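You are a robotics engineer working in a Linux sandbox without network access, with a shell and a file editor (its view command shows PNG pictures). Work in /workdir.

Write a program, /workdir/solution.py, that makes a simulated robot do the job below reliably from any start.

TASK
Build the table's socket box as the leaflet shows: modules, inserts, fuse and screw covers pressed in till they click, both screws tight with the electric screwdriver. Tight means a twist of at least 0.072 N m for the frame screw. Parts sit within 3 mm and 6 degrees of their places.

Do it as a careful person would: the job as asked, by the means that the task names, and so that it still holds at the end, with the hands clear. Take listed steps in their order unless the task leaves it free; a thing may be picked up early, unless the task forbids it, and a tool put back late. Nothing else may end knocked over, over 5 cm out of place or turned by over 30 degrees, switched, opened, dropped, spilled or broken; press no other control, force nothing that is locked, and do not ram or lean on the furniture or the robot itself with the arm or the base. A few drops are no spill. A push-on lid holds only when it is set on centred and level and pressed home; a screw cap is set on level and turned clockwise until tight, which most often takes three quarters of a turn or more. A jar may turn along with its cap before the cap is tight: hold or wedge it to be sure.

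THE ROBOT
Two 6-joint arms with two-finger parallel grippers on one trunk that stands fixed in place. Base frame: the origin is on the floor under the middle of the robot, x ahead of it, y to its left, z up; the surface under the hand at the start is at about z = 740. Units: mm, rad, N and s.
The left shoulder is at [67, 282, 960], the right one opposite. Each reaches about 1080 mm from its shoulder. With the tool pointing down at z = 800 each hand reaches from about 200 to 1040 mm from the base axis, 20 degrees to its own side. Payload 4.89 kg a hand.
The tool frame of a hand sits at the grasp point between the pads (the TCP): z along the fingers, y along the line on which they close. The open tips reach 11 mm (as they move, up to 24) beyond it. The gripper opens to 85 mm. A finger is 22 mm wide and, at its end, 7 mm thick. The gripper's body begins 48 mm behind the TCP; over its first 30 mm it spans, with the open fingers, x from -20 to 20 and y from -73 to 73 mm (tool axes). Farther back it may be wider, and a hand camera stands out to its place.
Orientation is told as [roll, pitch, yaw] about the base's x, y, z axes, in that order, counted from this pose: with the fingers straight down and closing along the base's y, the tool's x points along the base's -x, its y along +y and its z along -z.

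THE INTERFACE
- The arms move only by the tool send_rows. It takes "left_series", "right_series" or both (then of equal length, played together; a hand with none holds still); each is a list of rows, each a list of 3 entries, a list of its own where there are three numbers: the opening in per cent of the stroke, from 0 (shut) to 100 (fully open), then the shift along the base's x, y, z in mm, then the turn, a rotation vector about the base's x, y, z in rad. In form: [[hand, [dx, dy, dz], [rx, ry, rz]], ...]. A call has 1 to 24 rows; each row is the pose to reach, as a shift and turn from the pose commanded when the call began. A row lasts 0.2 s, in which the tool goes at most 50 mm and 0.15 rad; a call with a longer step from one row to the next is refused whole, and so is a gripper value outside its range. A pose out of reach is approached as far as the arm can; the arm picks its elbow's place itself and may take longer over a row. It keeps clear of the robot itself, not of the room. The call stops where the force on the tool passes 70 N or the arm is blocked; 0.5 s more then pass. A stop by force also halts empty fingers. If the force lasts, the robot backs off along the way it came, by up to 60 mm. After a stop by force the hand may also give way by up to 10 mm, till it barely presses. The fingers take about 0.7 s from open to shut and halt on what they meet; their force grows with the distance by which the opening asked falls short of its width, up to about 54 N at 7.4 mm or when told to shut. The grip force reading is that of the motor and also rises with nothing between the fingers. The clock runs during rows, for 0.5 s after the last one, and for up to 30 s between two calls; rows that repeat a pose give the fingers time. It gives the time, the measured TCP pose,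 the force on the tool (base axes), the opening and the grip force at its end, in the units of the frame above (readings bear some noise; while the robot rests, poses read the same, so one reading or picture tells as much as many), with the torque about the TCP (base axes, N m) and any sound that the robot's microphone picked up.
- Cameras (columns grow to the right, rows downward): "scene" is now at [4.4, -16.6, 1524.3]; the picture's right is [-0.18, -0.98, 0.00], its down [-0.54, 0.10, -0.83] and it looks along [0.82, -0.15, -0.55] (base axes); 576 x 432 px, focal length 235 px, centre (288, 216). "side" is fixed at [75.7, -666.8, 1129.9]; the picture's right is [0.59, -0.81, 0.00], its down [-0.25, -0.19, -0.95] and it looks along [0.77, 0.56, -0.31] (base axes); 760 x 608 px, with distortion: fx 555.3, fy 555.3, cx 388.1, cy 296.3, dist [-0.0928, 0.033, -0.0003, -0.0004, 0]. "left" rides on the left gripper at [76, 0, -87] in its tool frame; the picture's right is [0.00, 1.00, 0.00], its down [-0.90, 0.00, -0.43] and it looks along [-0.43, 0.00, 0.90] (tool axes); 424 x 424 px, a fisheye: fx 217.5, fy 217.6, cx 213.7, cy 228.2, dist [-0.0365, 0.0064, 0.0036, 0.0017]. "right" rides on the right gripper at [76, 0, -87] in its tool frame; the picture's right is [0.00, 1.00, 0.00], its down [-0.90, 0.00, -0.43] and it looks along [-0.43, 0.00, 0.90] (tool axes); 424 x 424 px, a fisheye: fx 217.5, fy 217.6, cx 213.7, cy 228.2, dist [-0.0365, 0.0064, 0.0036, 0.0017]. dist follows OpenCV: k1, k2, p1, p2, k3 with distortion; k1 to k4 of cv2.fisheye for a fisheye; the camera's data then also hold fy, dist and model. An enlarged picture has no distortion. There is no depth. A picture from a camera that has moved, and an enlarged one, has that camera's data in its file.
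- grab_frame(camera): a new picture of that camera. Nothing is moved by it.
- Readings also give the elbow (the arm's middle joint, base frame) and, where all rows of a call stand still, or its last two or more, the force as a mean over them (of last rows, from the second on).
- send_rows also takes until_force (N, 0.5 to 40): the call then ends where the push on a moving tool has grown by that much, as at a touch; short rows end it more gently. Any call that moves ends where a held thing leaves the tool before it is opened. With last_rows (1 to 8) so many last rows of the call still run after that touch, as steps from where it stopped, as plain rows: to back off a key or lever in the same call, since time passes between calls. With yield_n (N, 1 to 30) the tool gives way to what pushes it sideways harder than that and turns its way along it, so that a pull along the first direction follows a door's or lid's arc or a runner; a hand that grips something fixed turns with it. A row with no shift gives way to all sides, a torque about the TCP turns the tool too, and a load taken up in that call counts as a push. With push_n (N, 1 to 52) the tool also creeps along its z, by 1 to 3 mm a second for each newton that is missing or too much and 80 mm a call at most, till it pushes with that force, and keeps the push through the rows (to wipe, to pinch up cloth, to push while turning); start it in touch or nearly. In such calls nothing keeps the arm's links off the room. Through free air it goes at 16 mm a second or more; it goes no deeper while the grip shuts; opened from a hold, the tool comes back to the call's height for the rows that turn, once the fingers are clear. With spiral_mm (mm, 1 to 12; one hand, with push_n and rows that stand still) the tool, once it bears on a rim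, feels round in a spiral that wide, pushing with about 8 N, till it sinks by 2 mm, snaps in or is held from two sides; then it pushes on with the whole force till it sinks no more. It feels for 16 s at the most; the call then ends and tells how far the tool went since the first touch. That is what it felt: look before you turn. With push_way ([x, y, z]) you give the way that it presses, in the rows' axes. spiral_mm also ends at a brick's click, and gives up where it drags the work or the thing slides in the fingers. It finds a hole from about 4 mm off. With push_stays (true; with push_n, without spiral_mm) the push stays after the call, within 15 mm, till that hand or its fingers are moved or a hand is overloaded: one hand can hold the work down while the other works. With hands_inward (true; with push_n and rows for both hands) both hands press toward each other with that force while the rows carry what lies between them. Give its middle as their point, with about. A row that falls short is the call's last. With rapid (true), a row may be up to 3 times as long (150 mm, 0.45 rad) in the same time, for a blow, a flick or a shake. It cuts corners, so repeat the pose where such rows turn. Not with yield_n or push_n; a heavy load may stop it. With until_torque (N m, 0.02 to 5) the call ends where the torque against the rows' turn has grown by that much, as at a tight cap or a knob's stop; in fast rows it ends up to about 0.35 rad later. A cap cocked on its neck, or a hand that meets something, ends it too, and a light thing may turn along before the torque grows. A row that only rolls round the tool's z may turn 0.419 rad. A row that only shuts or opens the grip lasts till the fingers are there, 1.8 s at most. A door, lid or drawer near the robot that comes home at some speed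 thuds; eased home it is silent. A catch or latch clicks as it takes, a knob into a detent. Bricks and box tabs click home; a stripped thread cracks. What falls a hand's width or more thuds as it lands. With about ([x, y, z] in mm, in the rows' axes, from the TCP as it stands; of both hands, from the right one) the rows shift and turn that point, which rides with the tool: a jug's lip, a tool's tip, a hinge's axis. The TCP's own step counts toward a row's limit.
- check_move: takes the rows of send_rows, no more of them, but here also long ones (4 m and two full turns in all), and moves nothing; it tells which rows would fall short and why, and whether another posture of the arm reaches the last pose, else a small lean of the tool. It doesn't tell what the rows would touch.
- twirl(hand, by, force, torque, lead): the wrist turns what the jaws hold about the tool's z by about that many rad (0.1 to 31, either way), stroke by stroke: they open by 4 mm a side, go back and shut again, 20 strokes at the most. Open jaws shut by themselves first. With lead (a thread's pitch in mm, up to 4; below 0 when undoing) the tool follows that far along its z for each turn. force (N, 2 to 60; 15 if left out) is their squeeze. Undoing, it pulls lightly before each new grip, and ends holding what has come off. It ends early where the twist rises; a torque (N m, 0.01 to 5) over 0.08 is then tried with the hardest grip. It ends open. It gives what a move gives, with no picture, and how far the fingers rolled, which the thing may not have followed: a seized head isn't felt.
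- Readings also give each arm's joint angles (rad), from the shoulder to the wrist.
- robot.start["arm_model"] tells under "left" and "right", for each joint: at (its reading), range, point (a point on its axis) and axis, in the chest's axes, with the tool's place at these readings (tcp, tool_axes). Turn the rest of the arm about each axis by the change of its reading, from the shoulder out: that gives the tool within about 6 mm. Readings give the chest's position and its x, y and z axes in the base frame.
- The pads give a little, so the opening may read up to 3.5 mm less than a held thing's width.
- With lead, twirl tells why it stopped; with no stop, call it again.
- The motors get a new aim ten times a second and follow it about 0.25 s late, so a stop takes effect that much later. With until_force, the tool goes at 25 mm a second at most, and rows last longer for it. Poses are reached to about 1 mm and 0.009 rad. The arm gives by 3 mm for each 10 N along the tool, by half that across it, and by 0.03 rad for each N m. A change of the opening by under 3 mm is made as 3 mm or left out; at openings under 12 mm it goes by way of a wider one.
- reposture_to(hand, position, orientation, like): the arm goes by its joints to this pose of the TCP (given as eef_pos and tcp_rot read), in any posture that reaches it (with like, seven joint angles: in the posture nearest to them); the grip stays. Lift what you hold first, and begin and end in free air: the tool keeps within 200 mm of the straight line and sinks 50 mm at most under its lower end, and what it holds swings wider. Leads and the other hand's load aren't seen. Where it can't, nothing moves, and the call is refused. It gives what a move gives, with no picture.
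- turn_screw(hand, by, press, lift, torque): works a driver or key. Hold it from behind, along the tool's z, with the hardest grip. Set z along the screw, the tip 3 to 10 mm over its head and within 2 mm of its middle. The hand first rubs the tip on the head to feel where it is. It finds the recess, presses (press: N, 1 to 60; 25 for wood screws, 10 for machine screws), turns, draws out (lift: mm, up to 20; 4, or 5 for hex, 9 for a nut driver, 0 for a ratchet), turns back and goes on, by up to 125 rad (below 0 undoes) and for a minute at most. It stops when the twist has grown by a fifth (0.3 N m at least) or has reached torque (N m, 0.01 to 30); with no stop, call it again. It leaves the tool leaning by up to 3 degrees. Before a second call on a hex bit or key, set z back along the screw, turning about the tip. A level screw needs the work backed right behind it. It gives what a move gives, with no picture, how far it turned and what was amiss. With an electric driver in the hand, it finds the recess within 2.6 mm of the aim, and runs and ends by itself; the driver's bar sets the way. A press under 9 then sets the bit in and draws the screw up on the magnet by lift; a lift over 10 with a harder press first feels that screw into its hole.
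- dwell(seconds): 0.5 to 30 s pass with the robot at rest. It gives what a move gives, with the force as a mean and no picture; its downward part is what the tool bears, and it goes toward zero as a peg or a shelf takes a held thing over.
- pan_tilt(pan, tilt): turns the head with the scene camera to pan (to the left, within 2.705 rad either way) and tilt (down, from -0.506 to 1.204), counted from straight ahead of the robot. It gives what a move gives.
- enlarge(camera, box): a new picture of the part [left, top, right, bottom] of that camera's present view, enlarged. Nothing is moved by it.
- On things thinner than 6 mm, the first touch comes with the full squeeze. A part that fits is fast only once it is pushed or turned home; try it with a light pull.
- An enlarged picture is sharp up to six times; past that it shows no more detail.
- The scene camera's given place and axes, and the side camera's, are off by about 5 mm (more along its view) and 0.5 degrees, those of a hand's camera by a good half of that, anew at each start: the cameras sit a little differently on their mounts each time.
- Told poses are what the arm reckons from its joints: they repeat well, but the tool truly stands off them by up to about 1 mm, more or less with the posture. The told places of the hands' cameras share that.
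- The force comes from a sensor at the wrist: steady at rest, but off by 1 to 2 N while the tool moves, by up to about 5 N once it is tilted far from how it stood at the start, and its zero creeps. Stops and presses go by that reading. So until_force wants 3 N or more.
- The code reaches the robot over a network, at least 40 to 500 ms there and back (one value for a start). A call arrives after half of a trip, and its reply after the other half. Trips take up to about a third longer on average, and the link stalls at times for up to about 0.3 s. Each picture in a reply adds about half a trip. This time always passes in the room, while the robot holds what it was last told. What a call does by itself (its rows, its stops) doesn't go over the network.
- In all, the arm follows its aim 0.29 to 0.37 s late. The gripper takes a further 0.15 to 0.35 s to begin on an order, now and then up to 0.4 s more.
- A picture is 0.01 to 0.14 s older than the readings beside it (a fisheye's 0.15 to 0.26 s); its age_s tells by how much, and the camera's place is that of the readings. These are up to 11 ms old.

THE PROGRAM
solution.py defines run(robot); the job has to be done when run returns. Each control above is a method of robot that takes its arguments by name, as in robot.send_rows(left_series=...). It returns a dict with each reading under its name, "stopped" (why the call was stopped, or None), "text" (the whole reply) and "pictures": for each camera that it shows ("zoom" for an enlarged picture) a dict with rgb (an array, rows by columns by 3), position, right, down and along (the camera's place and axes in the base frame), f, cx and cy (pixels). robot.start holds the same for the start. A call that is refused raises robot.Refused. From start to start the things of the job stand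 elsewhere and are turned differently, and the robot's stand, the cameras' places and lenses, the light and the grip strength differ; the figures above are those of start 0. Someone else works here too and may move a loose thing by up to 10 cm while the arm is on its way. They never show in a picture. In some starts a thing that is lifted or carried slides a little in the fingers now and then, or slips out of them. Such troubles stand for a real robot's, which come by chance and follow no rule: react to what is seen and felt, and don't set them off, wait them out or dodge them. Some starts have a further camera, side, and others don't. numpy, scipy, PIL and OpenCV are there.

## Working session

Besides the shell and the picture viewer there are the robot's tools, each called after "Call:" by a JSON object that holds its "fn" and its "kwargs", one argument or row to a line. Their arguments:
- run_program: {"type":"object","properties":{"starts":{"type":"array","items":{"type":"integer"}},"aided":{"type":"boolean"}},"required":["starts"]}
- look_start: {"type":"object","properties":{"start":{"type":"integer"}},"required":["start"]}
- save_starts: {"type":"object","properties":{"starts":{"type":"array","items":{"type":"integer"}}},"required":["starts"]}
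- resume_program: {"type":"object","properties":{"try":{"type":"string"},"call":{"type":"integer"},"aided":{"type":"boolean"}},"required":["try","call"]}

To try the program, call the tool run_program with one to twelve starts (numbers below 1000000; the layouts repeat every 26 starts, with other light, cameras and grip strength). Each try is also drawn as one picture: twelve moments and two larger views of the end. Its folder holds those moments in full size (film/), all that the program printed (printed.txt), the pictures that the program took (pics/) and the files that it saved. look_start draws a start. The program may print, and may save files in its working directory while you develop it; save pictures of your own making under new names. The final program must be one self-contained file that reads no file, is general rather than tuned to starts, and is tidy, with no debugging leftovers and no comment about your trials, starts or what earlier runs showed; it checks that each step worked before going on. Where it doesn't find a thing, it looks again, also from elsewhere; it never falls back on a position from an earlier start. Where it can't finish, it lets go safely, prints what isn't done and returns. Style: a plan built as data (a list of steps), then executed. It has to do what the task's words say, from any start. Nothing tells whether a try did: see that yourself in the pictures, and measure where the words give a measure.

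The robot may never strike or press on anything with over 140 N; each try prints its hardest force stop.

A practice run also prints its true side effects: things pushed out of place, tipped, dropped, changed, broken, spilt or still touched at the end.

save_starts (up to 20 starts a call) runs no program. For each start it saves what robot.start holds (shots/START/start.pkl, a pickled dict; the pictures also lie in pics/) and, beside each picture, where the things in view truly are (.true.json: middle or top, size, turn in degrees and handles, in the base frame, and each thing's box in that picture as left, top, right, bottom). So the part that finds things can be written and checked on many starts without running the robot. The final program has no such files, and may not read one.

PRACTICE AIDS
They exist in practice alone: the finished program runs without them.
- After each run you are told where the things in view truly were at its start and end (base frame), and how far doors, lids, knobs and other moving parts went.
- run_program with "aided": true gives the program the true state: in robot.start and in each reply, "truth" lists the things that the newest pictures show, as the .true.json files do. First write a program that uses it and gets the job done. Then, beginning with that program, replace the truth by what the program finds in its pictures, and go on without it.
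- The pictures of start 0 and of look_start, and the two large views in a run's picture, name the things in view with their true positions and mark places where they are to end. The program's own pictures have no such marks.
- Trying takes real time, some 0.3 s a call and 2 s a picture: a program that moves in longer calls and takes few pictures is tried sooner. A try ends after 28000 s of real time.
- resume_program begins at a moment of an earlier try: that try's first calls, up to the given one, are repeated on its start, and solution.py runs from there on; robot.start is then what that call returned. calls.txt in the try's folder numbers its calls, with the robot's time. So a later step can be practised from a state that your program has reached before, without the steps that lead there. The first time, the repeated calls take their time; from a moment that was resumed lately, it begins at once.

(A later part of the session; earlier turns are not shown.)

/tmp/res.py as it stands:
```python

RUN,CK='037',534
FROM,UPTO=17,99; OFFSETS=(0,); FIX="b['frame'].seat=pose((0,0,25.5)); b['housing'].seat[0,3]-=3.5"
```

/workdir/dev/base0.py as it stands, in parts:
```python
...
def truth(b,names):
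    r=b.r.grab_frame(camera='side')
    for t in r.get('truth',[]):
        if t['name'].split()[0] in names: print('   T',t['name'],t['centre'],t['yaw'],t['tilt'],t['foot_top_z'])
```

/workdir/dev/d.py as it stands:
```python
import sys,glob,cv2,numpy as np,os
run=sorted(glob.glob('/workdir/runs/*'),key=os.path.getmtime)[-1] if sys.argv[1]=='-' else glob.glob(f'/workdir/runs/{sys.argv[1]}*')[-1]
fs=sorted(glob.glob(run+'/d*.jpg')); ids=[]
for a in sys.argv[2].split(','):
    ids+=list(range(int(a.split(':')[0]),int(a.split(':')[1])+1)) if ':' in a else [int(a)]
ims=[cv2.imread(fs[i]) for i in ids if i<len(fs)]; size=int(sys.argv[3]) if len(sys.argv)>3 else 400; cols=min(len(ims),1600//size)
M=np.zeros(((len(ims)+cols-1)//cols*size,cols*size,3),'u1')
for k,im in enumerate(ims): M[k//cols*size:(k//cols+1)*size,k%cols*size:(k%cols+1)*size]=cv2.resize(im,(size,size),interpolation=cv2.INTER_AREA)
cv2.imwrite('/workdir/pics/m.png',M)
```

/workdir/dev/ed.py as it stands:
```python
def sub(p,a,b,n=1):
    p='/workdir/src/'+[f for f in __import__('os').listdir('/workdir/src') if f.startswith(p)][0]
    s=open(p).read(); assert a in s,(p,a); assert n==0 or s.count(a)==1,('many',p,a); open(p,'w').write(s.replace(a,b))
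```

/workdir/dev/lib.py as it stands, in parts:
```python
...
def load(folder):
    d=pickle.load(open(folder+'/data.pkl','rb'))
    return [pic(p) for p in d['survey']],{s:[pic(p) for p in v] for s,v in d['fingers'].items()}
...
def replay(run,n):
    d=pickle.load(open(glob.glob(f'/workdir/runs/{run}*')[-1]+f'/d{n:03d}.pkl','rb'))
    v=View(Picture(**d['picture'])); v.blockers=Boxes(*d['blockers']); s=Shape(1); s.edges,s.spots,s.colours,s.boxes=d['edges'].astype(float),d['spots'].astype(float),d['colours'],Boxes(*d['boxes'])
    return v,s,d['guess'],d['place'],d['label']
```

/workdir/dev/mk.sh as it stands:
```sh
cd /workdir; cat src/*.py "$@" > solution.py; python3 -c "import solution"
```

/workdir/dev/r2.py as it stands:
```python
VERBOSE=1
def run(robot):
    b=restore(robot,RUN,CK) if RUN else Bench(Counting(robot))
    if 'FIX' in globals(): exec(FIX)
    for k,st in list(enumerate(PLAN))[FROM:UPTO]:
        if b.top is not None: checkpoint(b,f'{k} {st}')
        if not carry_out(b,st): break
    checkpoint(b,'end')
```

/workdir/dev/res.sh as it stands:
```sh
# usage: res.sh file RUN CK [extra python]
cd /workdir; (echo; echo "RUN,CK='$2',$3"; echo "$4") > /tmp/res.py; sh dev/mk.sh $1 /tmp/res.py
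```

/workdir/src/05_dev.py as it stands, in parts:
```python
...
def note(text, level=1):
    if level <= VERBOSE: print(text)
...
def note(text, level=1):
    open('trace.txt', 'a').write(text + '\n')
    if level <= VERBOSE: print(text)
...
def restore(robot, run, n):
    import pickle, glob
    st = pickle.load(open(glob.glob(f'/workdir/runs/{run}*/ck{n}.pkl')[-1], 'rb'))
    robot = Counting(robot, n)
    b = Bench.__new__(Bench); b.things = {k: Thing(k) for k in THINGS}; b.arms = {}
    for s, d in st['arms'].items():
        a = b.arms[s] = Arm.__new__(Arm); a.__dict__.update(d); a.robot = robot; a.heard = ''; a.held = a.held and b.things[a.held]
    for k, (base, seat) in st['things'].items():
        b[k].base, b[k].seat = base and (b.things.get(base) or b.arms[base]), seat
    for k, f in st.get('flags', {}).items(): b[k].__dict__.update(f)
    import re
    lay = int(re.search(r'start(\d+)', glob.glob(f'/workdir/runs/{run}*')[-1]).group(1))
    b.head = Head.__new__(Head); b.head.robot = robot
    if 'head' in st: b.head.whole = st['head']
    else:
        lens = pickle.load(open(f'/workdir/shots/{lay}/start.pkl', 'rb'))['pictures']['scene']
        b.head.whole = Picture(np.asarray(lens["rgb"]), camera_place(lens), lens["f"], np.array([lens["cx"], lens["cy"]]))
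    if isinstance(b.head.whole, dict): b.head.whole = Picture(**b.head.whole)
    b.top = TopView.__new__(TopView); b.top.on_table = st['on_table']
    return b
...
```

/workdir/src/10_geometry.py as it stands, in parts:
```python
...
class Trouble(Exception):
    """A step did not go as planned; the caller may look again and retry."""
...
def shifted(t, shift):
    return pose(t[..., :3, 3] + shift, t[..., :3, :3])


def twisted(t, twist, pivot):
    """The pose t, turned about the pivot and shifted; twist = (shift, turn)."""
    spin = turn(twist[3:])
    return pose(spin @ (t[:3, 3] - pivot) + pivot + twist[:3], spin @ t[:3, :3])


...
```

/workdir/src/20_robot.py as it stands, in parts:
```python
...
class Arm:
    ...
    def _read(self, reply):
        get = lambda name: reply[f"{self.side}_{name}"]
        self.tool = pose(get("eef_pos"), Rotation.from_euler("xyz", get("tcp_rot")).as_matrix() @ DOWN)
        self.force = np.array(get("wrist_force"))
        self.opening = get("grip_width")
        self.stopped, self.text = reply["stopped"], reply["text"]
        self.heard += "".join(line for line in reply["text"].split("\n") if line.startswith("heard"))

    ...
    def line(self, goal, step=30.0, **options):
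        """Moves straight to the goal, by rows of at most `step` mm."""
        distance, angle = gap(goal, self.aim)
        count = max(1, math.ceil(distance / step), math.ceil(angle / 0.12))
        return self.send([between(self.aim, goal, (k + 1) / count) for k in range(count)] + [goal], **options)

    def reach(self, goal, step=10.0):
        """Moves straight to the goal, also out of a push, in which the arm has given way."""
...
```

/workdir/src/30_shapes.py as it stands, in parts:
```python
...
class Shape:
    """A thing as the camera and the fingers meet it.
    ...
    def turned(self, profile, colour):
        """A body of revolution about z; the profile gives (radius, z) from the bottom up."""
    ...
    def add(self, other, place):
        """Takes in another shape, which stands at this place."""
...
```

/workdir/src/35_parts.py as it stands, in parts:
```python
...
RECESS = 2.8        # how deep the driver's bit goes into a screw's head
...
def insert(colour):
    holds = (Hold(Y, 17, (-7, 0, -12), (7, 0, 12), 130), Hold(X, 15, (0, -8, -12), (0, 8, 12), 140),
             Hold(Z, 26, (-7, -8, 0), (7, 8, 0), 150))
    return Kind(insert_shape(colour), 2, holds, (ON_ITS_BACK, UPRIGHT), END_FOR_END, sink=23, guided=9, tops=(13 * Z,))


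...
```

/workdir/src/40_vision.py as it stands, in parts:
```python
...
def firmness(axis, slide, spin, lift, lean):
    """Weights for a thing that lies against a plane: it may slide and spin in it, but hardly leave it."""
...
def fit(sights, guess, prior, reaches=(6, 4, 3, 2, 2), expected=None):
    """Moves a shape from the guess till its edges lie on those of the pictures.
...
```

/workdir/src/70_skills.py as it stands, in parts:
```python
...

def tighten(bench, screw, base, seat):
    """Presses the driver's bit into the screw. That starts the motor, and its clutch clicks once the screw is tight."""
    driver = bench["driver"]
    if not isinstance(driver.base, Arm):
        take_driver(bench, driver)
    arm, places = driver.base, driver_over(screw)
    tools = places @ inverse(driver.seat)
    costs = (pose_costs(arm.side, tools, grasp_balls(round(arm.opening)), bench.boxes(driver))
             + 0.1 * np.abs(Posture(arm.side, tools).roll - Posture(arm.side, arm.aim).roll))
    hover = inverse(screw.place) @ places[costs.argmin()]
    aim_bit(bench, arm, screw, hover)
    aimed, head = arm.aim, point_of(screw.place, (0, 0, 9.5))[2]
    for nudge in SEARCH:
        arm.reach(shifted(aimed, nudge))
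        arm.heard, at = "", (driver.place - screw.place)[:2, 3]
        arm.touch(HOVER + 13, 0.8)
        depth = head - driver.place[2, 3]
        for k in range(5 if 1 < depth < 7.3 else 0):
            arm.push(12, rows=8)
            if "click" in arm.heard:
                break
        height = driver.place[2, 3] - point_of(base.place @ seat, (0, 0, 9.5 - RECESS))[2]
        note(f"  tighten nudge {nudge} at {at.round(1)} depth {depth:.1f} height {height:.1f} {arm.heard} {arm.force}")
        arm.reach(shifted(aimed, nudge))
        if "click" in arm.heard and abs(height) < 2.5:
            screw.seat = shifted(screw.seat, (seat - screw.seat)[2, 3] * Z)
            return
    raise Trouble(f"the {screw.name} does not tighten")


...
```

Call:
{"fn": "resume_program", "kwargs": {
  "try": "runs/037_start6",
  "call": 534,
  "aided": true
}}

```text
start 6: the program ran to its end; ended at 1130 s after 32 calls; force stops 0; side effects: tbox driver power is still touched; picture: runs/041_start6/film.png
truly, at the start (base frame, mm): socket box housing middle [796.0, 59.0, 760.0], turned -94.0 degrees; power inlet middle [922.0, -59.0, 753.0], turned 177.0 degrees; cable grommet middle [709.0, -197.0, 753.0], turned -30.0 degrees; trim frame middle [710.0, 50.0, 745.0], turned -90.0 degrees; switch module middle [854.0, 348.0, 763.0], turned -163.0 degrees; mains module middle [669.0, 453.0, 762.0], turned 22.0 degrees; mains module middle [919.0, 504.0, 762.0], turned -17.0 degrees; charger module middle [888.0, 236.0, 762.0], turned 167.0 degrees; grey jack carrier middle [756.0, 309.0, 762.0], turned 27.0 degrees; beige jack carrier middle [751.0, 417.0, 762.0], turned -163.0 degrees; blue network insert middle [657.0, -360.0, 747.0], turned 164.0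 degrees; yellow network insert middle [653.0, 29.0, 747.0], turned 171.0 degrees; purple video insert middle [746.0, -362.0, 747.0], turned 128.0 degrees; green audio insert middle [909.0, -5.0, 747.0], turned -148.0 degrees; fuse carrier middle [729.0, -267.0, 746.0], turned 6.0 degrees; frame screw middle [655.0, -110.0, 744.0], turned -58.0 degrees
truly, at the end (base frame, mm): socket box housing middle [738.0, -237.0, 760.0], turned -107.0 degrees; power inlet middle [790.0, -72.0, 767.0], turned 73.0 degrees; trim frame middle [738.0, -238.0, 785.0], turned -108.0 degrees; switch module middle [775.0, -120.0, 771.0], turned -107.0 degrees; mains module middle [760.0, -167.0, 770.0], turned -107.0 degrees; mains module middle [746.0, -214.0, 770.0], turned -107.0 degrees; charger module middle [731.0, -260.0, 770.0], turned 73.0 degrees; grey jack carrier middle [716.0, -307.0, 770.0], turned -107.0 degrees; beige jack carrier middle [702.0, -354.0, 770.0], turned 73.0 degrees; blue network insert middle [719.0, -297.0, 782.0], turned -107.0 degrees; yellow network insert middle [713.0, -317.0, 782.0], turned 73.0 degrees; purple video insert middle [705.0, -344.0, 782.0], turned -107.0 degrees; green audio insert middle [699.0, -364.0, 782.0], turned -107.0 degrees; fuse carrier middle [772.0, -131.0, 784.0], turned 178.0 degrees; frame screw middle [785.0, -89.0, 785.0], turned -16.0 degrees; screw cover middle [854.0, -481.0, 745.0], turned 36.0 degrees
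driver: r w42 30>30 c0.9
  bit height 0.9
  #2 head driver 0.66 [ 0.5 -0.5  0. ] [-6. -1. 11.]
  tighten nudge (0, 0, 0) at [0.1 0.6] depth 2.0 height -0.2 heard: click [0.2 0.4 8.2]
  bit height -3.8
  #3 head housing 0.12 [ -0.  -27.5   0. ]
  #4 head driver 0.07 [-9.9 10.6  0. ] [ -1.   0. -18.]
tighten the screw 2: the driver and the housing don't show together
```

```bash
cd /workdir && cut -c1-230 runs/041_start6/trace.txt | sed -n '/head driver 0.66/,$p'; tail -22 runs/041_start6/calls.txt | cut -c1-260
```

```text
  #2 head driver 0.66 [ 0.5 -0.5  0. ] [-6. -1. 11.]
      r n2 d[-0.2  0.6  0. ] at [ 799.6  212.8 1010.8] err [0.45 0.91 0.47] [-2. -1. -2.] F[-1.  2. -5.] w41.9   
      r n2 d[0. 0. 0.] at [ 799.6  212.6 1010.5] err [0.34 0.48 0.05] [-0.  2. -2.] F[-1.  2. -5.] w41.9   
      r n20 d[  0.    0.  -15.8] at [ 799.8  212.8 1002.3] err [0.47 0.59 7.67] [ 1. -3. -1.] F[-0.  2. -4.] w41.9 {'until_force': 3.0} stopped in row 15 (right hand): the force on the tool changed by as much as was asked; the com
      r n20 d[ -0.5  -0.6 -10.8] at [ 800.2  213.1 1002.3] err [ 0.87  0.89 10.84] [-1. -2. -2.] F[-0.  1. -4.] w41.9 {'until_force': 3.0} stopped in row 5 (right hand): the force on the tool changed by as much as was asked; the c
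      r n8 d[0. 0. 0.] at [ 799.1  212.8 1000.4] err [-1.1 -0.3 -1.9] [ 2. -7.  2.] F[0. 1. 7.] w41.9 {'push_n': 12, 'push_way': [0, 0, -1]}  
      r n8 d[0. 0. 0.] at [799.4 212.9 997.1] err [ 0.3  0.1 -3.3] [-1. -0.  8.] F[1. 1. 7.] w41.9 {'push_n': 12, 'push_way': [0, 0, -1]}  
      r n8 d[0. 0. 0.] at [799.2 213.2 997.1] err [-0.2  0.3  0. ] [-2. -0.  3.] F[0. 0. 8.] w41.9 {'push_n': 12, 'push_way': [0, 0, -1]}  ['heard: click']
  tighten nudge (0, 0, 0) at [0.1 0.6] depth 2.0 height -0.2 heard: click [0.2 0.4 8.2]
      r n3 d[ 0.1 -1.1 13.3] at [800.9 212.4 998.2] err [  1.64   0.28 -12.25] [1. 7. 2.] F[  1.   1. -13.] w41.9   
      r n3 d[-1.6 -0.3 12.2] at [ 799.1  211.4 1011. ] err [-0.16 -0.72  0.55] [-4.  5. -2.] F[ -0.  -0. -14.] w41.9   
ck 558 18 tighten the screw 2
      r n12 d[ -20.6 -308.3   12. ] at [ 777.   -97.3 1029. ] err [-1.61 -0.76  6.28] [-3. -1. -8.] F[-1.  2. -6.] w41.9   
      r n2 d[  0.8 -11.2 -13.4] at [ 777.8 -108.3 1012.2] err [-0.01  0.18 -3.4 ] [ 4.  4. -3.] F[-1.  2. -5.] w41.9 {'until_force': 9}  
      r n2 d[ 0.  -0.2  3.4] at [ 778.  -108.5 1015.3] err [ 0.19 -0.02 -0.3 ] [ 4. -3.  6.] F[-1.  2. -5.] w41.9   
      r n20 d[  0.    0.  -29.2] at [ 777.9 -108.7 1000.3] err [-1.000e-02 -2.100e-01  1.402e+01] [ 2. -2.  1.] F[-1.  2. -4.] w41.9 {'until_force': 3.0} stopped in row 13 (right hand): the force on the tool changed by as much as 
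      r n20 d[  0.    0.1 -11.7] at [ 778.  -108.7 1000.3] err [ 0.1  -0.12 11.68] [ 1. -1.  1.] F[-1.  2. -4.] w41.9 {'until_force': 3.0} stopped in row 4 (right hand): the force on the tool changed by as much as was asked; the c
  bit height -3.8
      r n3 d[-0.2  0.2 13.1] at [ 777.4 -107.7 1013.4] err [-0.43  0.77 -0.03] [-4. -1. -4.] F[-1.  2. -6.] w41.9   
      r n3 d[ 1.1 12.6  0. ] at [ 778.7  -95.9 1013.3] err [ 0.02 -0.41 -0.16] [-4. -1. -4.] F[-1.  1. -5.] w41.9   
  #3 head housing 0.12 [ -0.  -27.5   0. ]
  #4 head driver 0.07 [-9.9 10.6  0. ] [ -1.   0. -18.]
ck 566 end
545 1093.7 s send_rows
546 1095.2 s send_rows
547 1096.6 s send_rows
548 1097.9 s send_rows
549 1098.0 s enlarge
550 1100.3 s send_rows
551 1101.4 s send_rows
552 1104.9 s send_rows
553 1106.5 s send_rows
554 1108.9 s send_rows
555 1111.2 s send_rows
556 1113.6 s send_rows
557 1114.9 s send_rows
558 1116.2 s send_rows
559 1119.4 s send_rows
560 1121.0 s send_rows
561 1122.2 s send_rows
562 1125.5 s send_rows
563 1126.9 s send_rows
564 1128.2 s send_rows
565 1129.6 s send_rows
566 1129.7 s enlarge
```

```bash
cd /workdir && cat > dev/x1.py <<'EOF'
def run(robot):
    def show(r,l=''): print(l,np.round(r['right_eef_pos'],1),np.round(r['right_tcp_rot'],3),r['right_wrist_force'],r['right_wrist_torque'],[x for x in r['text'].splitlines() if x.startswith('heard')],[(t['centre'],t['yaw']) for t in r.get('truth') or [] if 'frame screw' in t['name']][:0])
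    show(robot.start)
    mv=lambda d,t=(0,0,0),n=2: robot.send_rows(right_series=[[0,list(d),list(t)]]*n)
    for k in range(14):
        show(mv((0,0,1.5)),k)
    show(robot.dwell(seconds=3),'dwell')
    for k in range(4):
        show(mv((0,0,0),(0,0,0.005)),'unwind')
EOF
sh dev/mk.sh dev/x1.py
```

```text
(no output)
```

Call:
{"fn": "resume_program", "kwargs": {
  "try": "runs/041_start6",
  "call": 556,
  "aided": true
}}

```text
start 6: the program ran to its end; ended at 1136 s after 19 calls; force stops 0; side effects: tbox driver power is still touched; picture: runs/042_start6/film.png
truly, at the start (base frame, mm): socket box housing middle [796.0, 59.0, 760.0], turned -94.0 degrees; power inlet middle [922.0, -59.0, 753.0], turned 177.0 degrees; cable grommet middle [709.0, -197.0, 753.0], turned -30.0 degrees; trim frame middle [710.0, 50.0, 745.0], turned -90.0 degrees; switch module middle [854.0, 348.0, 763.0], turned -163.0 degrees; mains module middle [669.0, 453.0, 762.0], turned 22.0 degrees; mains module middle [919.0, 504.0, 762.0], turned -17.0 degrees; charger module middle [888.0, 236.0, 762.0], turned 167.0 degrees; grey jack carrier middle [756.0, 309.0, 762.0], turned 27.0 degrees; beige jack carrier middle [751.0, 417.0, 762.0], turned -163.0 degrees; blue network insert middle [657.0, -360.0, 747.0], turned 164.0 degrees; yellow network insert middle [653.0, 29.0, 747.0], turned 171.0 degrees; purple video insert middle [746.0, -362.0, 747.0], turned 128.0 degrees; green audio insert middle [909.0, -5.0, 747.0], turned -148.0 degrees; fuse carrier middle [729.0, -267.0, 746.0], turned 6.0 degrees; frame screw middle [655.0, -110.0, 744.0], turned -58.0 degrees
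truly, at the end (base frame, mm): socket box housing middle [796.0, 59.0, 760.0], turned -94.0 degrees; power inlet middle [807.0, 232.0, 767.0], turned 87.0 degrees; trim frame middle [796.0, 59.0, 785.0], turned -94.0 degrees; switch module middle [804.0, 181.0, 771.0], turned -93.0 degrees; mains module middle [801.0, 133.0, 770.0], turned -94.0 degrees; mains module middle [797.0, 84.0, 770.0], turned -94.0 degrees; charger module middle [794.0, 35.0, 770.0], turned 86.0 degrees; grey jack carrier middle [791.0, -14.0, 770.0], turned -94.0 degrees; beige jack carrier middle [788.0, -63.0, 770.0], turned 87.0 degrees; blue network insert middle [792.0, -4.0, 782.0], turned -94.0 degrees; yellow network insert middle [791.0, -25.0, 782.0], turned 86.0 degrees; purple video insert middle [789.0, -53.0, 782.0], turned -93.0 degrees; green audio insert middle [788.0, -74.0, 782.0], turned -93.0 degrees; fuse carrier middle [803.0, 170.0, 784.0], turned -168.0 degrees; frame screw middle [806.0, 214.0, 785.0], turned -2.0 degrees; screw cover middle [854.0, -481.0, 745.0], turned 36.0 degrees
 [ 798.2  212.6 1003.4] [ 0.003  0.529 -2.869] [-1.5, 0.7, 9.5] [-0.24, -0.19, 0.31] ['heard: click'] []
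0 [ 798.5  212.4 1003.2] [ 0.004  0.527 -2.873] [-2.0, 0.7, 6.1] [-0.2, -0.16, 0.21] [] []
1 [ 798.3  212.3 1003.2] [ 0.003  0.529 -2.873] [-2.0, -1.9, 5.6] [-0.87, -0.09, -0.01] [] []
2 [ 798.4  212.3 1003.2] [ 0.003  0.527 -2.875] [-1.0, 0.9, 2.1] [-0.1, -0.29, 0.13] [] []
3 [ 798.6  212.4 1003.2] [ 0.003  0.527 -2.875] [-0.7, 1.1, 0.7] [-0.12, -0.28, 0.12] [] []
4 [ 798.8  212.6 1003.2] [ 0.003  0.525 -2.875] [-0.3, 0.9, -1.8] [-0.06, -0.29, 0.14] [] []
5 [ 799.4  212.9 1003.4] [ 0.005  0.523 -2.875] [-1.1, 0.8, -3.9] [-0.12, -0.22, 0.11] [] []
6 [ 799.7  212.6 1003.5] [ 1.000e-03  5.240e-01 -2.877e+00] [-1.0, 1.2, -10.1] [-0.06, -0.31, 0.11] [] []
7 [ 799.6  212.7 1004. ] [ 0.003  0.524 -2.877] [-0.6, 1.2, -12.9] [-0.09, -0.37, 0.06] [] []
8 [ 799.7  212.5 1008.3] [ 0.003  0.524 -2.88 ] [-1.0, 1.2, -5.2] [-0.12, -0.28, -0.07] [] []
9 [ 799.   212.5 1009.5] [ 0.003  0.524 -2.88 ] [-1.0, 1.5, -5.8] [-0.16, -0.33, -0.09] [] []
10 [ 799.7  212.7 1010.8] [ 0.003  0.524 -2.88 ] [-1.0, 1.6, -5.8] [-0.15, -0.33, -0.1] [] []
11 [ 799.3  212.5 1012.4] [ 0.003  0.524 -2.88 ] [-0.9, 1.1, -6.3] [-0.09, -0.35, -0.05] [] []
12 [ 799.7  212.4 1013.4] [ 0.003  0.524 -2.88 ] [-0.8, 1.5, -6.1] [-0.15, -0.33, -0.05] [] []
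13 [ 799.3  212.5 1015.4] [ 0.003  0.524 -2.88 ] [-0.6, 1.4, -6.0] [-0.13, -0.3, -0.06] [] []
dwell [ 799.3  212.5 1015.5] [ 0.003  0.524 -2.88 ] [-0.7, 1.4, -5.9] [-0.12, -0.31, -0.09] [] []
unwind [ 799.6  212.5 1015.6] [ 0.003  0.522 -2.871] [-1.2, 1.0, -5.8] [-0.09, -0.35, -0.04] [] []
unwind [ 799.6  212.5 1015.6] [ 0.003  0.522 -2.871] [-1.3, 1.1, -5.9] [-0.1, -0.35, -0.05] [] []
unwind [ 798.9  212.5 1015.7] [ 0.004  0.522 -2.862] [-1.2, 1.4, -5.7] [-0.16, -0.34, -0.08] [] []
unwind [ 799.1  212.5 1015.7] [ 0.003  0.522 -2.854] [-0.9, 1.4, -5.5] [-0.11, -0.3, -0.08] [] []
```

```bash
cd /workdir && cat > /tmp/e.py <<'EOF'
exec(open('/workdir/dev/ed.py').read())
sub('20', '''        self.force = np.array(get("wrist_force"))
''', '''        self.force, self.torque = np.array(get("wrist_force")), np.array(get("wrist_torque"))
''')
sub('70', '''def tighten(bench''', '''def draw_out(arm, free_force, free_torque):
    """Lifts the bit out of a screw. The twist that is left clamps it there, so the hand yields to that while it pulls lightly."""
    lowest = arm.tool[2, 3]
    for k in range(30):
        pull, twist = (free_force - arm.force)[2], (arm.torque - free_torque)[2]
        note(f"    draw {arm.tool[2, 3] - lowest:.1f} pull {pull:.1f} twist {twist:.2f}", 2)
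        if arm.tool[2, 3] > lowest + RECESS and pull < 2.5:
            return
        lift, spin = np.clip(0.45 * (4.5 + k / 10 - pull), -1, 5), np.clip(0.025 * twist, -0.008, 0.008)
        arm.line(twisted(arm.aim, np.concatenate([lift * Z, spin * Z]), arm.aim[:3, 3]))
    raise Trouble("the bit sticks in the screw")


def tighten(bench''')
sub('70', '''        arm.heard, at = "", (driver.place - screw.place)[:2, 3]
''', '''        arm.heard, free = "", (arm.force, arm.torque)
        at = (driver.place - screw.place)[:2, 3]
''')
sub('70', '''        arm.reach(shifted(aimed, nudge))
        if "click"''', '''        draw_out(arm, *free)
        arm.reach(shifted(aimed, nudge))
        if "click"''')
sub('05', "a.heard = '';", "a.heard = ''; a.torque = getattr(a, 'torque', np.zeros(3));")
EOF
python3 /tmp/e.py && sh dev/res.sh dev/r2.py 037 534 "FROM,UPTO=17,99; OFFSETS=(0,); FIX=\"b['frame'].seat=pose((0,0,25.5)); b['housing'].seat[0,3]-=3.5\""
```

```text
(no output)
```

Call:
{"fn": "resume_program", "kwargs": {
  "try": "runs/037_start6",
  "call": 534,
  "aided": true
}}

```text
start 6: the program ran to its end; ended at 1264 s after 96 calls; force stops 0; side effects: tbox dome2 is still touched; picture: runs/043_start6/film.png
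truly, at the start (base frame, mm): socket box housing middle [796.0, 59.0, 760.0], turned -94.0 degrees; power inlet middle [922.0, -59.0, 753.0], turned 177.0 degrees; cable grommet middle [709.0, -197.0, 753.0], turned -30.0 degrees; trim frame middle [710.0, 50.0, 745.0], turned -90.0 degrees; switch module middle [854.0, 348.0, 763.0], turned -163.0 degrees; mains module middle [669.0, 453.0, 762.0], turned 22.0 degrees; mains module middle [919.0, 504.0, 762.0], turned -17.0 degrees; charger module middle [888.0, 236.0, 762.0], turned 167.0 degrees; grey jack carrier middle [756.0, 309.0, 762.0], turned 27.0 degrees; beige jack carrier middle [751.0, 417.0, 762.0], turned -163.0 degrees; blue network insert middle [657.0, -360.0, 747.0], turned 164.0 degrees; yellow network insert middle [653.0, 29.0, 747.0], turned 171.0 degrees; purple video insert middle [746.0, -362.0, 747.0], turned 128.0 degrees; green audio insert middle [909.0, -5.0, 747.0], turned -148.0 degrees; fuse carrier middle [729.0, -267.0, 746.0], turned 6.0 degrees; frame screw middle [655.0, -110.0, 744.0], turned -58.0 degrees
truly, at the end (base frame, mm): socket box housing middle [795.0, 59.0, 760.0], turned -93.0 degrees; power inlet middle [805.0, 232.0, 767.0], turned 87.0 degrees; trim frame middle [795.0, 58.0, 785.0], turned -93.0 degrees; switch module middle [802.0, 181.0, 771.0], turned -93.0 degrees; mains module middle [799.0, 132.0, 770.0], turned -93.0 degrees; mains module middle [797.0, 83.0, 770.0], turned -93.0 degrees; charger module middle [794.0, 35.0, 770.0], turned 87.0 degrees; grey jack carrier middle [791.0, -14.0, 770.0], turned -93.0 degrees; beige jack carrier middle [788.0, -63.0, 770.0], turned 87.0 degrees; blue network insert middle [791.0, -4.0, 782.0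], turned -93.0 degrees; yellow network insert middle [790.0, -25.0, 782.0], turned 87.0 degrees; purple video insert middle [788.0, -53.0, 782.0], turned -93.0 degrees; green audio insert middle [787.0, -74.0, 782.0], turned -93.0 degrees; fuse carrier middle [802.0, 170.0, 784.0], turned -168.0 degrees; frame screw middle [804.0, 214.0, 785.0], turned -1.0 degrees; screw cover middle [854.0, -481.0, 745.0], turned 36.0 degrees
driver: r w42 30>30 c0.9
  bit height 1.2
  #2 head driver 0.65 [-0.  -0.1  0. ] [-3. -1. 12.]
  tighten nudge (0, 0, 0) at [-0.6  0. ] depth -0.0 height 7.0  [-1.2  1.6 -4.5]
  tighten nudge (-2, 0, 0) at [-0.8  0.4] depth -0.2 height 7.2  [-0.7  1.6 -4.1]
  tighten nudge (2, 0, 0) at [0.2 0.4] depth 1.9 height -0.1 heard: click [-0.1  1.7  7.9]
  bit height -0.0
  #4 head driver 0.75 [-2.3 -0.7  0. ] [-1.  1.  7.]
  tighten nudge (0, 0, 0) at [ 0.1 -1.2] depth 1.1 height 0.7 heard: click [-0.4  1.6  8.7]
  bit height 0.4
  #6 head driver 0.60 [0.9 0.4 0. ] [  2.  -0. -12.]
  in: touched True sunk 10.2 of 67.3 force [ 0.  1. -4.] 
  push 0: sunk 23.3 moved [  0.3   0.2 -13.1]  
  push 0: sunk 43.6 moved [ -0.2  -0.3 -20.3]  
  push 0: sunk 64.1 moved [ -0.1   0.3 -20.5]  
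cover 1: r w15 30>30 c1.3
  #9 held 0.82 [ 2.9 -0.1 -4.4] 1.3 
  in: touched True sunk -5.8 of -0.9 force [-1.  0. -1.] 
  push 1: sunk -5.7 moved [ 0.1  0.1 -0.1]  
  push 1: sunk -3.0 moved [-0.4  0.3 -2.8]  it sank and bears again, or i 
  push 2: sunk -3.1 moved [0.2 0.6 0.2]  it sank and bears again, or i 
fit in the cover 1: the cover 1 does not go in
```

```bash
cd /workdir && grep "draw\|^ck" runs/043_start6/trace.txt | tr '\n' ';' | tr -s ' '
```

```text
ck 534 17 tighten the screw 1; draw 0.0 pull -1.0 twist 0.04; draw 2.3 pull 0.2 twist 0.03; draw 4.5 pull 0.5 twist 0.00; draw 0.0 pull -1.7 twist 0.05; draw 1.7 pull -0.1 twist 0.03; draw 4.7 pull 0.4 twist 0.04; draw 0.0 pull -12.9 twist 0.25; draw 0.0 pull -6.3 twist 0.11; draw -0.1 pull -0.7 twist 0.14; draw 0.3 pull 7.5 twist 0.06; draw 0.3 pull 5.9 twist 0.06; draw 1.9 pull 0.4 twist 0.00; draw 3.8 pull 0.9 twist -0.03;ck 575 18 tighten the screw 2; draw 0.0 pull -14.7 twist 0.06; draw 0.0 pull -8.0 twist 0.03; draw 0.1 pull 0.2 twist -0.04; draw 3.5 pull -0.4 twist -0.04;ck 593 19 put in the driver;ck 606 20 fit in the cover 1;ck 630 end;
```

```bash
cd /workdir && sed -n '/^ck 606/,$p' runs/043_start6/trace.txt | grep -v "^      " | cut -c1-150; python3 dev/d.py 043 7:14 400
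```

```text
ck 606 20 fit in the cover 1
  #7 inspect cover 1 0.73 [ 1.4 -1.   0.3] 
cover 1: r w15 30>30 c1.3
  #8 confirm cover 1 0.70 [-1.1  1.4  0.1]
  take: touched -0.4 floor 2.4 force [-2. -0.  0.]
  take: width 15.8 force [-1. -0. -0.] seat [-0.1 -0.  -0.5]
  #9 held 0.82 [ 2.9 -0.1 -4.4] 1.3 
  #10 confirm housing 0.79 [-1.9  1.  -3.6]
  base 0.81 [ 0.1 -0.2  0. ]
  line up [-2.33 -0.36 -6.22] 0.012
  #11 held 0.82 [ 0. -0. -0.] -0.0 true-est [ -0.4   0.5 -19.8] tilt 0/1
  #12 confirm housing 0.84 [ 0.4  0.2 -0.5]
  base 0.92 [ 0.3 -0.1  0.1]
  line up [-0.1  -0.33  0.12] 0.005
  in: touched True sunk -5.8 of -0.9 force [-1.  0. -1.] 
  push 1: sunk -5.7 moved [ 0.1  0.1 -0.1]  
  push 1: sunk -3.0 moved [-0.4  0.3 -2.8]  it sank and bears again, or i 
  push 2: sunk -3.1 moved [0.2 0.6 0.2]  it sank and bears again, or i 
ck 630 end
```

View /workdir/pics/m.png

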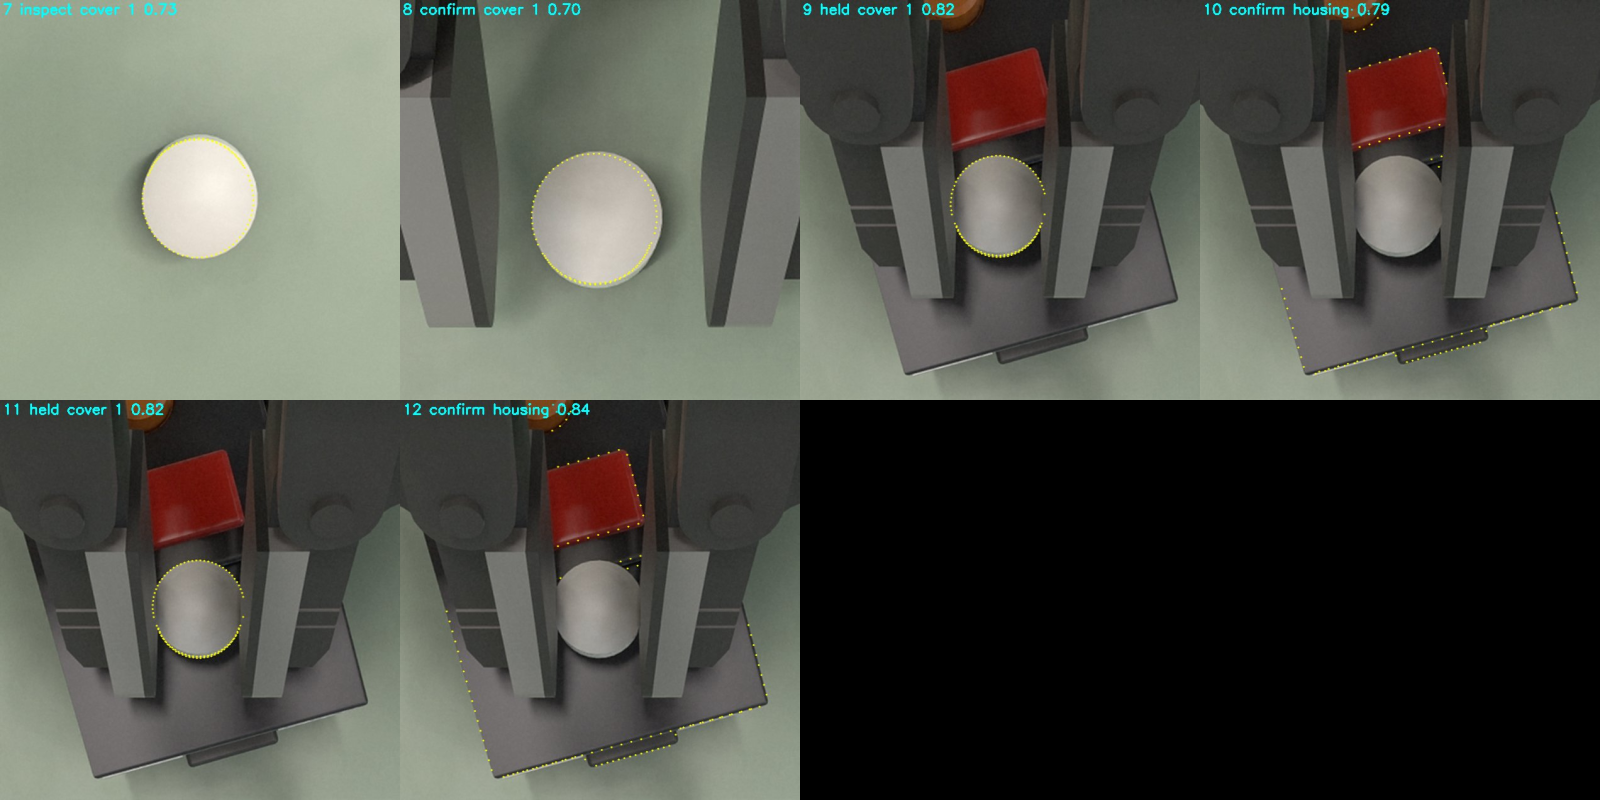

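```bash
cd /workdir && cat > /tmp/v.py <<'EOF'
import sys; sys.path.insert(0,'/workdir/dev'); sys.path.insert(0,'/workdir')
from lib import *
import json,glob
seen=set()
for f in glob.glob('shots/[0-9]/pics/*.true.json'):
    d=json.load(open(f)); d=d if isinstance(d,list) else d.get('things',d)
    for t in d:
        if 'cover' in t['name']: seen.add((tuple(t['size']),t['centre'][2],tuple(t.get('foot_top_z',()))))
print(seen)
for n in (7,8,9):
    v,s,g,pl,label=replay('043',n)
    for r in (7.7,7.9,8.0,8.1,8.2,8.3):
        sh=Shape(0.8).turned([(0,-5),(r,-5),(r,3.5),(4.8,4.6),(0,5)],'white')
        q,sup=fit([(v,sh)],g,firmness(Z,3,0.01,0.05,0.002),(8,6,4,3,2,2))
        print(n,r,round(sup,2),end=' | ')
    print()
EOF
python3 /tmp/v.py; ls runs/043_start6/film; 
```

```text
{((16.0, 16.0, 11.0), 745.0, (740.0, 751.0))}
7 7.7 0.49 | 7 7.9 0.9 | 7 8.0 0.97 | 7 8.1 0.9 | 7 8.2 0.6 | 7 8.3 0.49 | 
8 7.7 0.55 | 8 7.9 0.83 | 8 8.0 0.98 | 8 8.1 0.94 | 8 8.2 0.53 | 8 8.3 0.38 | 
9 7.7 0.52 | 9 7.9 0.72 | 9 8.0 0.93 | 9 8.1 0.94 | 9 8.2 0.74 | 9 8.3 0.53 | 
00_1060s.png
01_1060s.png
02_1116s.png
03_1116s.png
04_1116s.png
05_1175s.png
06_1175s.png
07_1239s.png
08_1239s.png
09_1239s.png
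10_1264s.png
11_1264s.png
```

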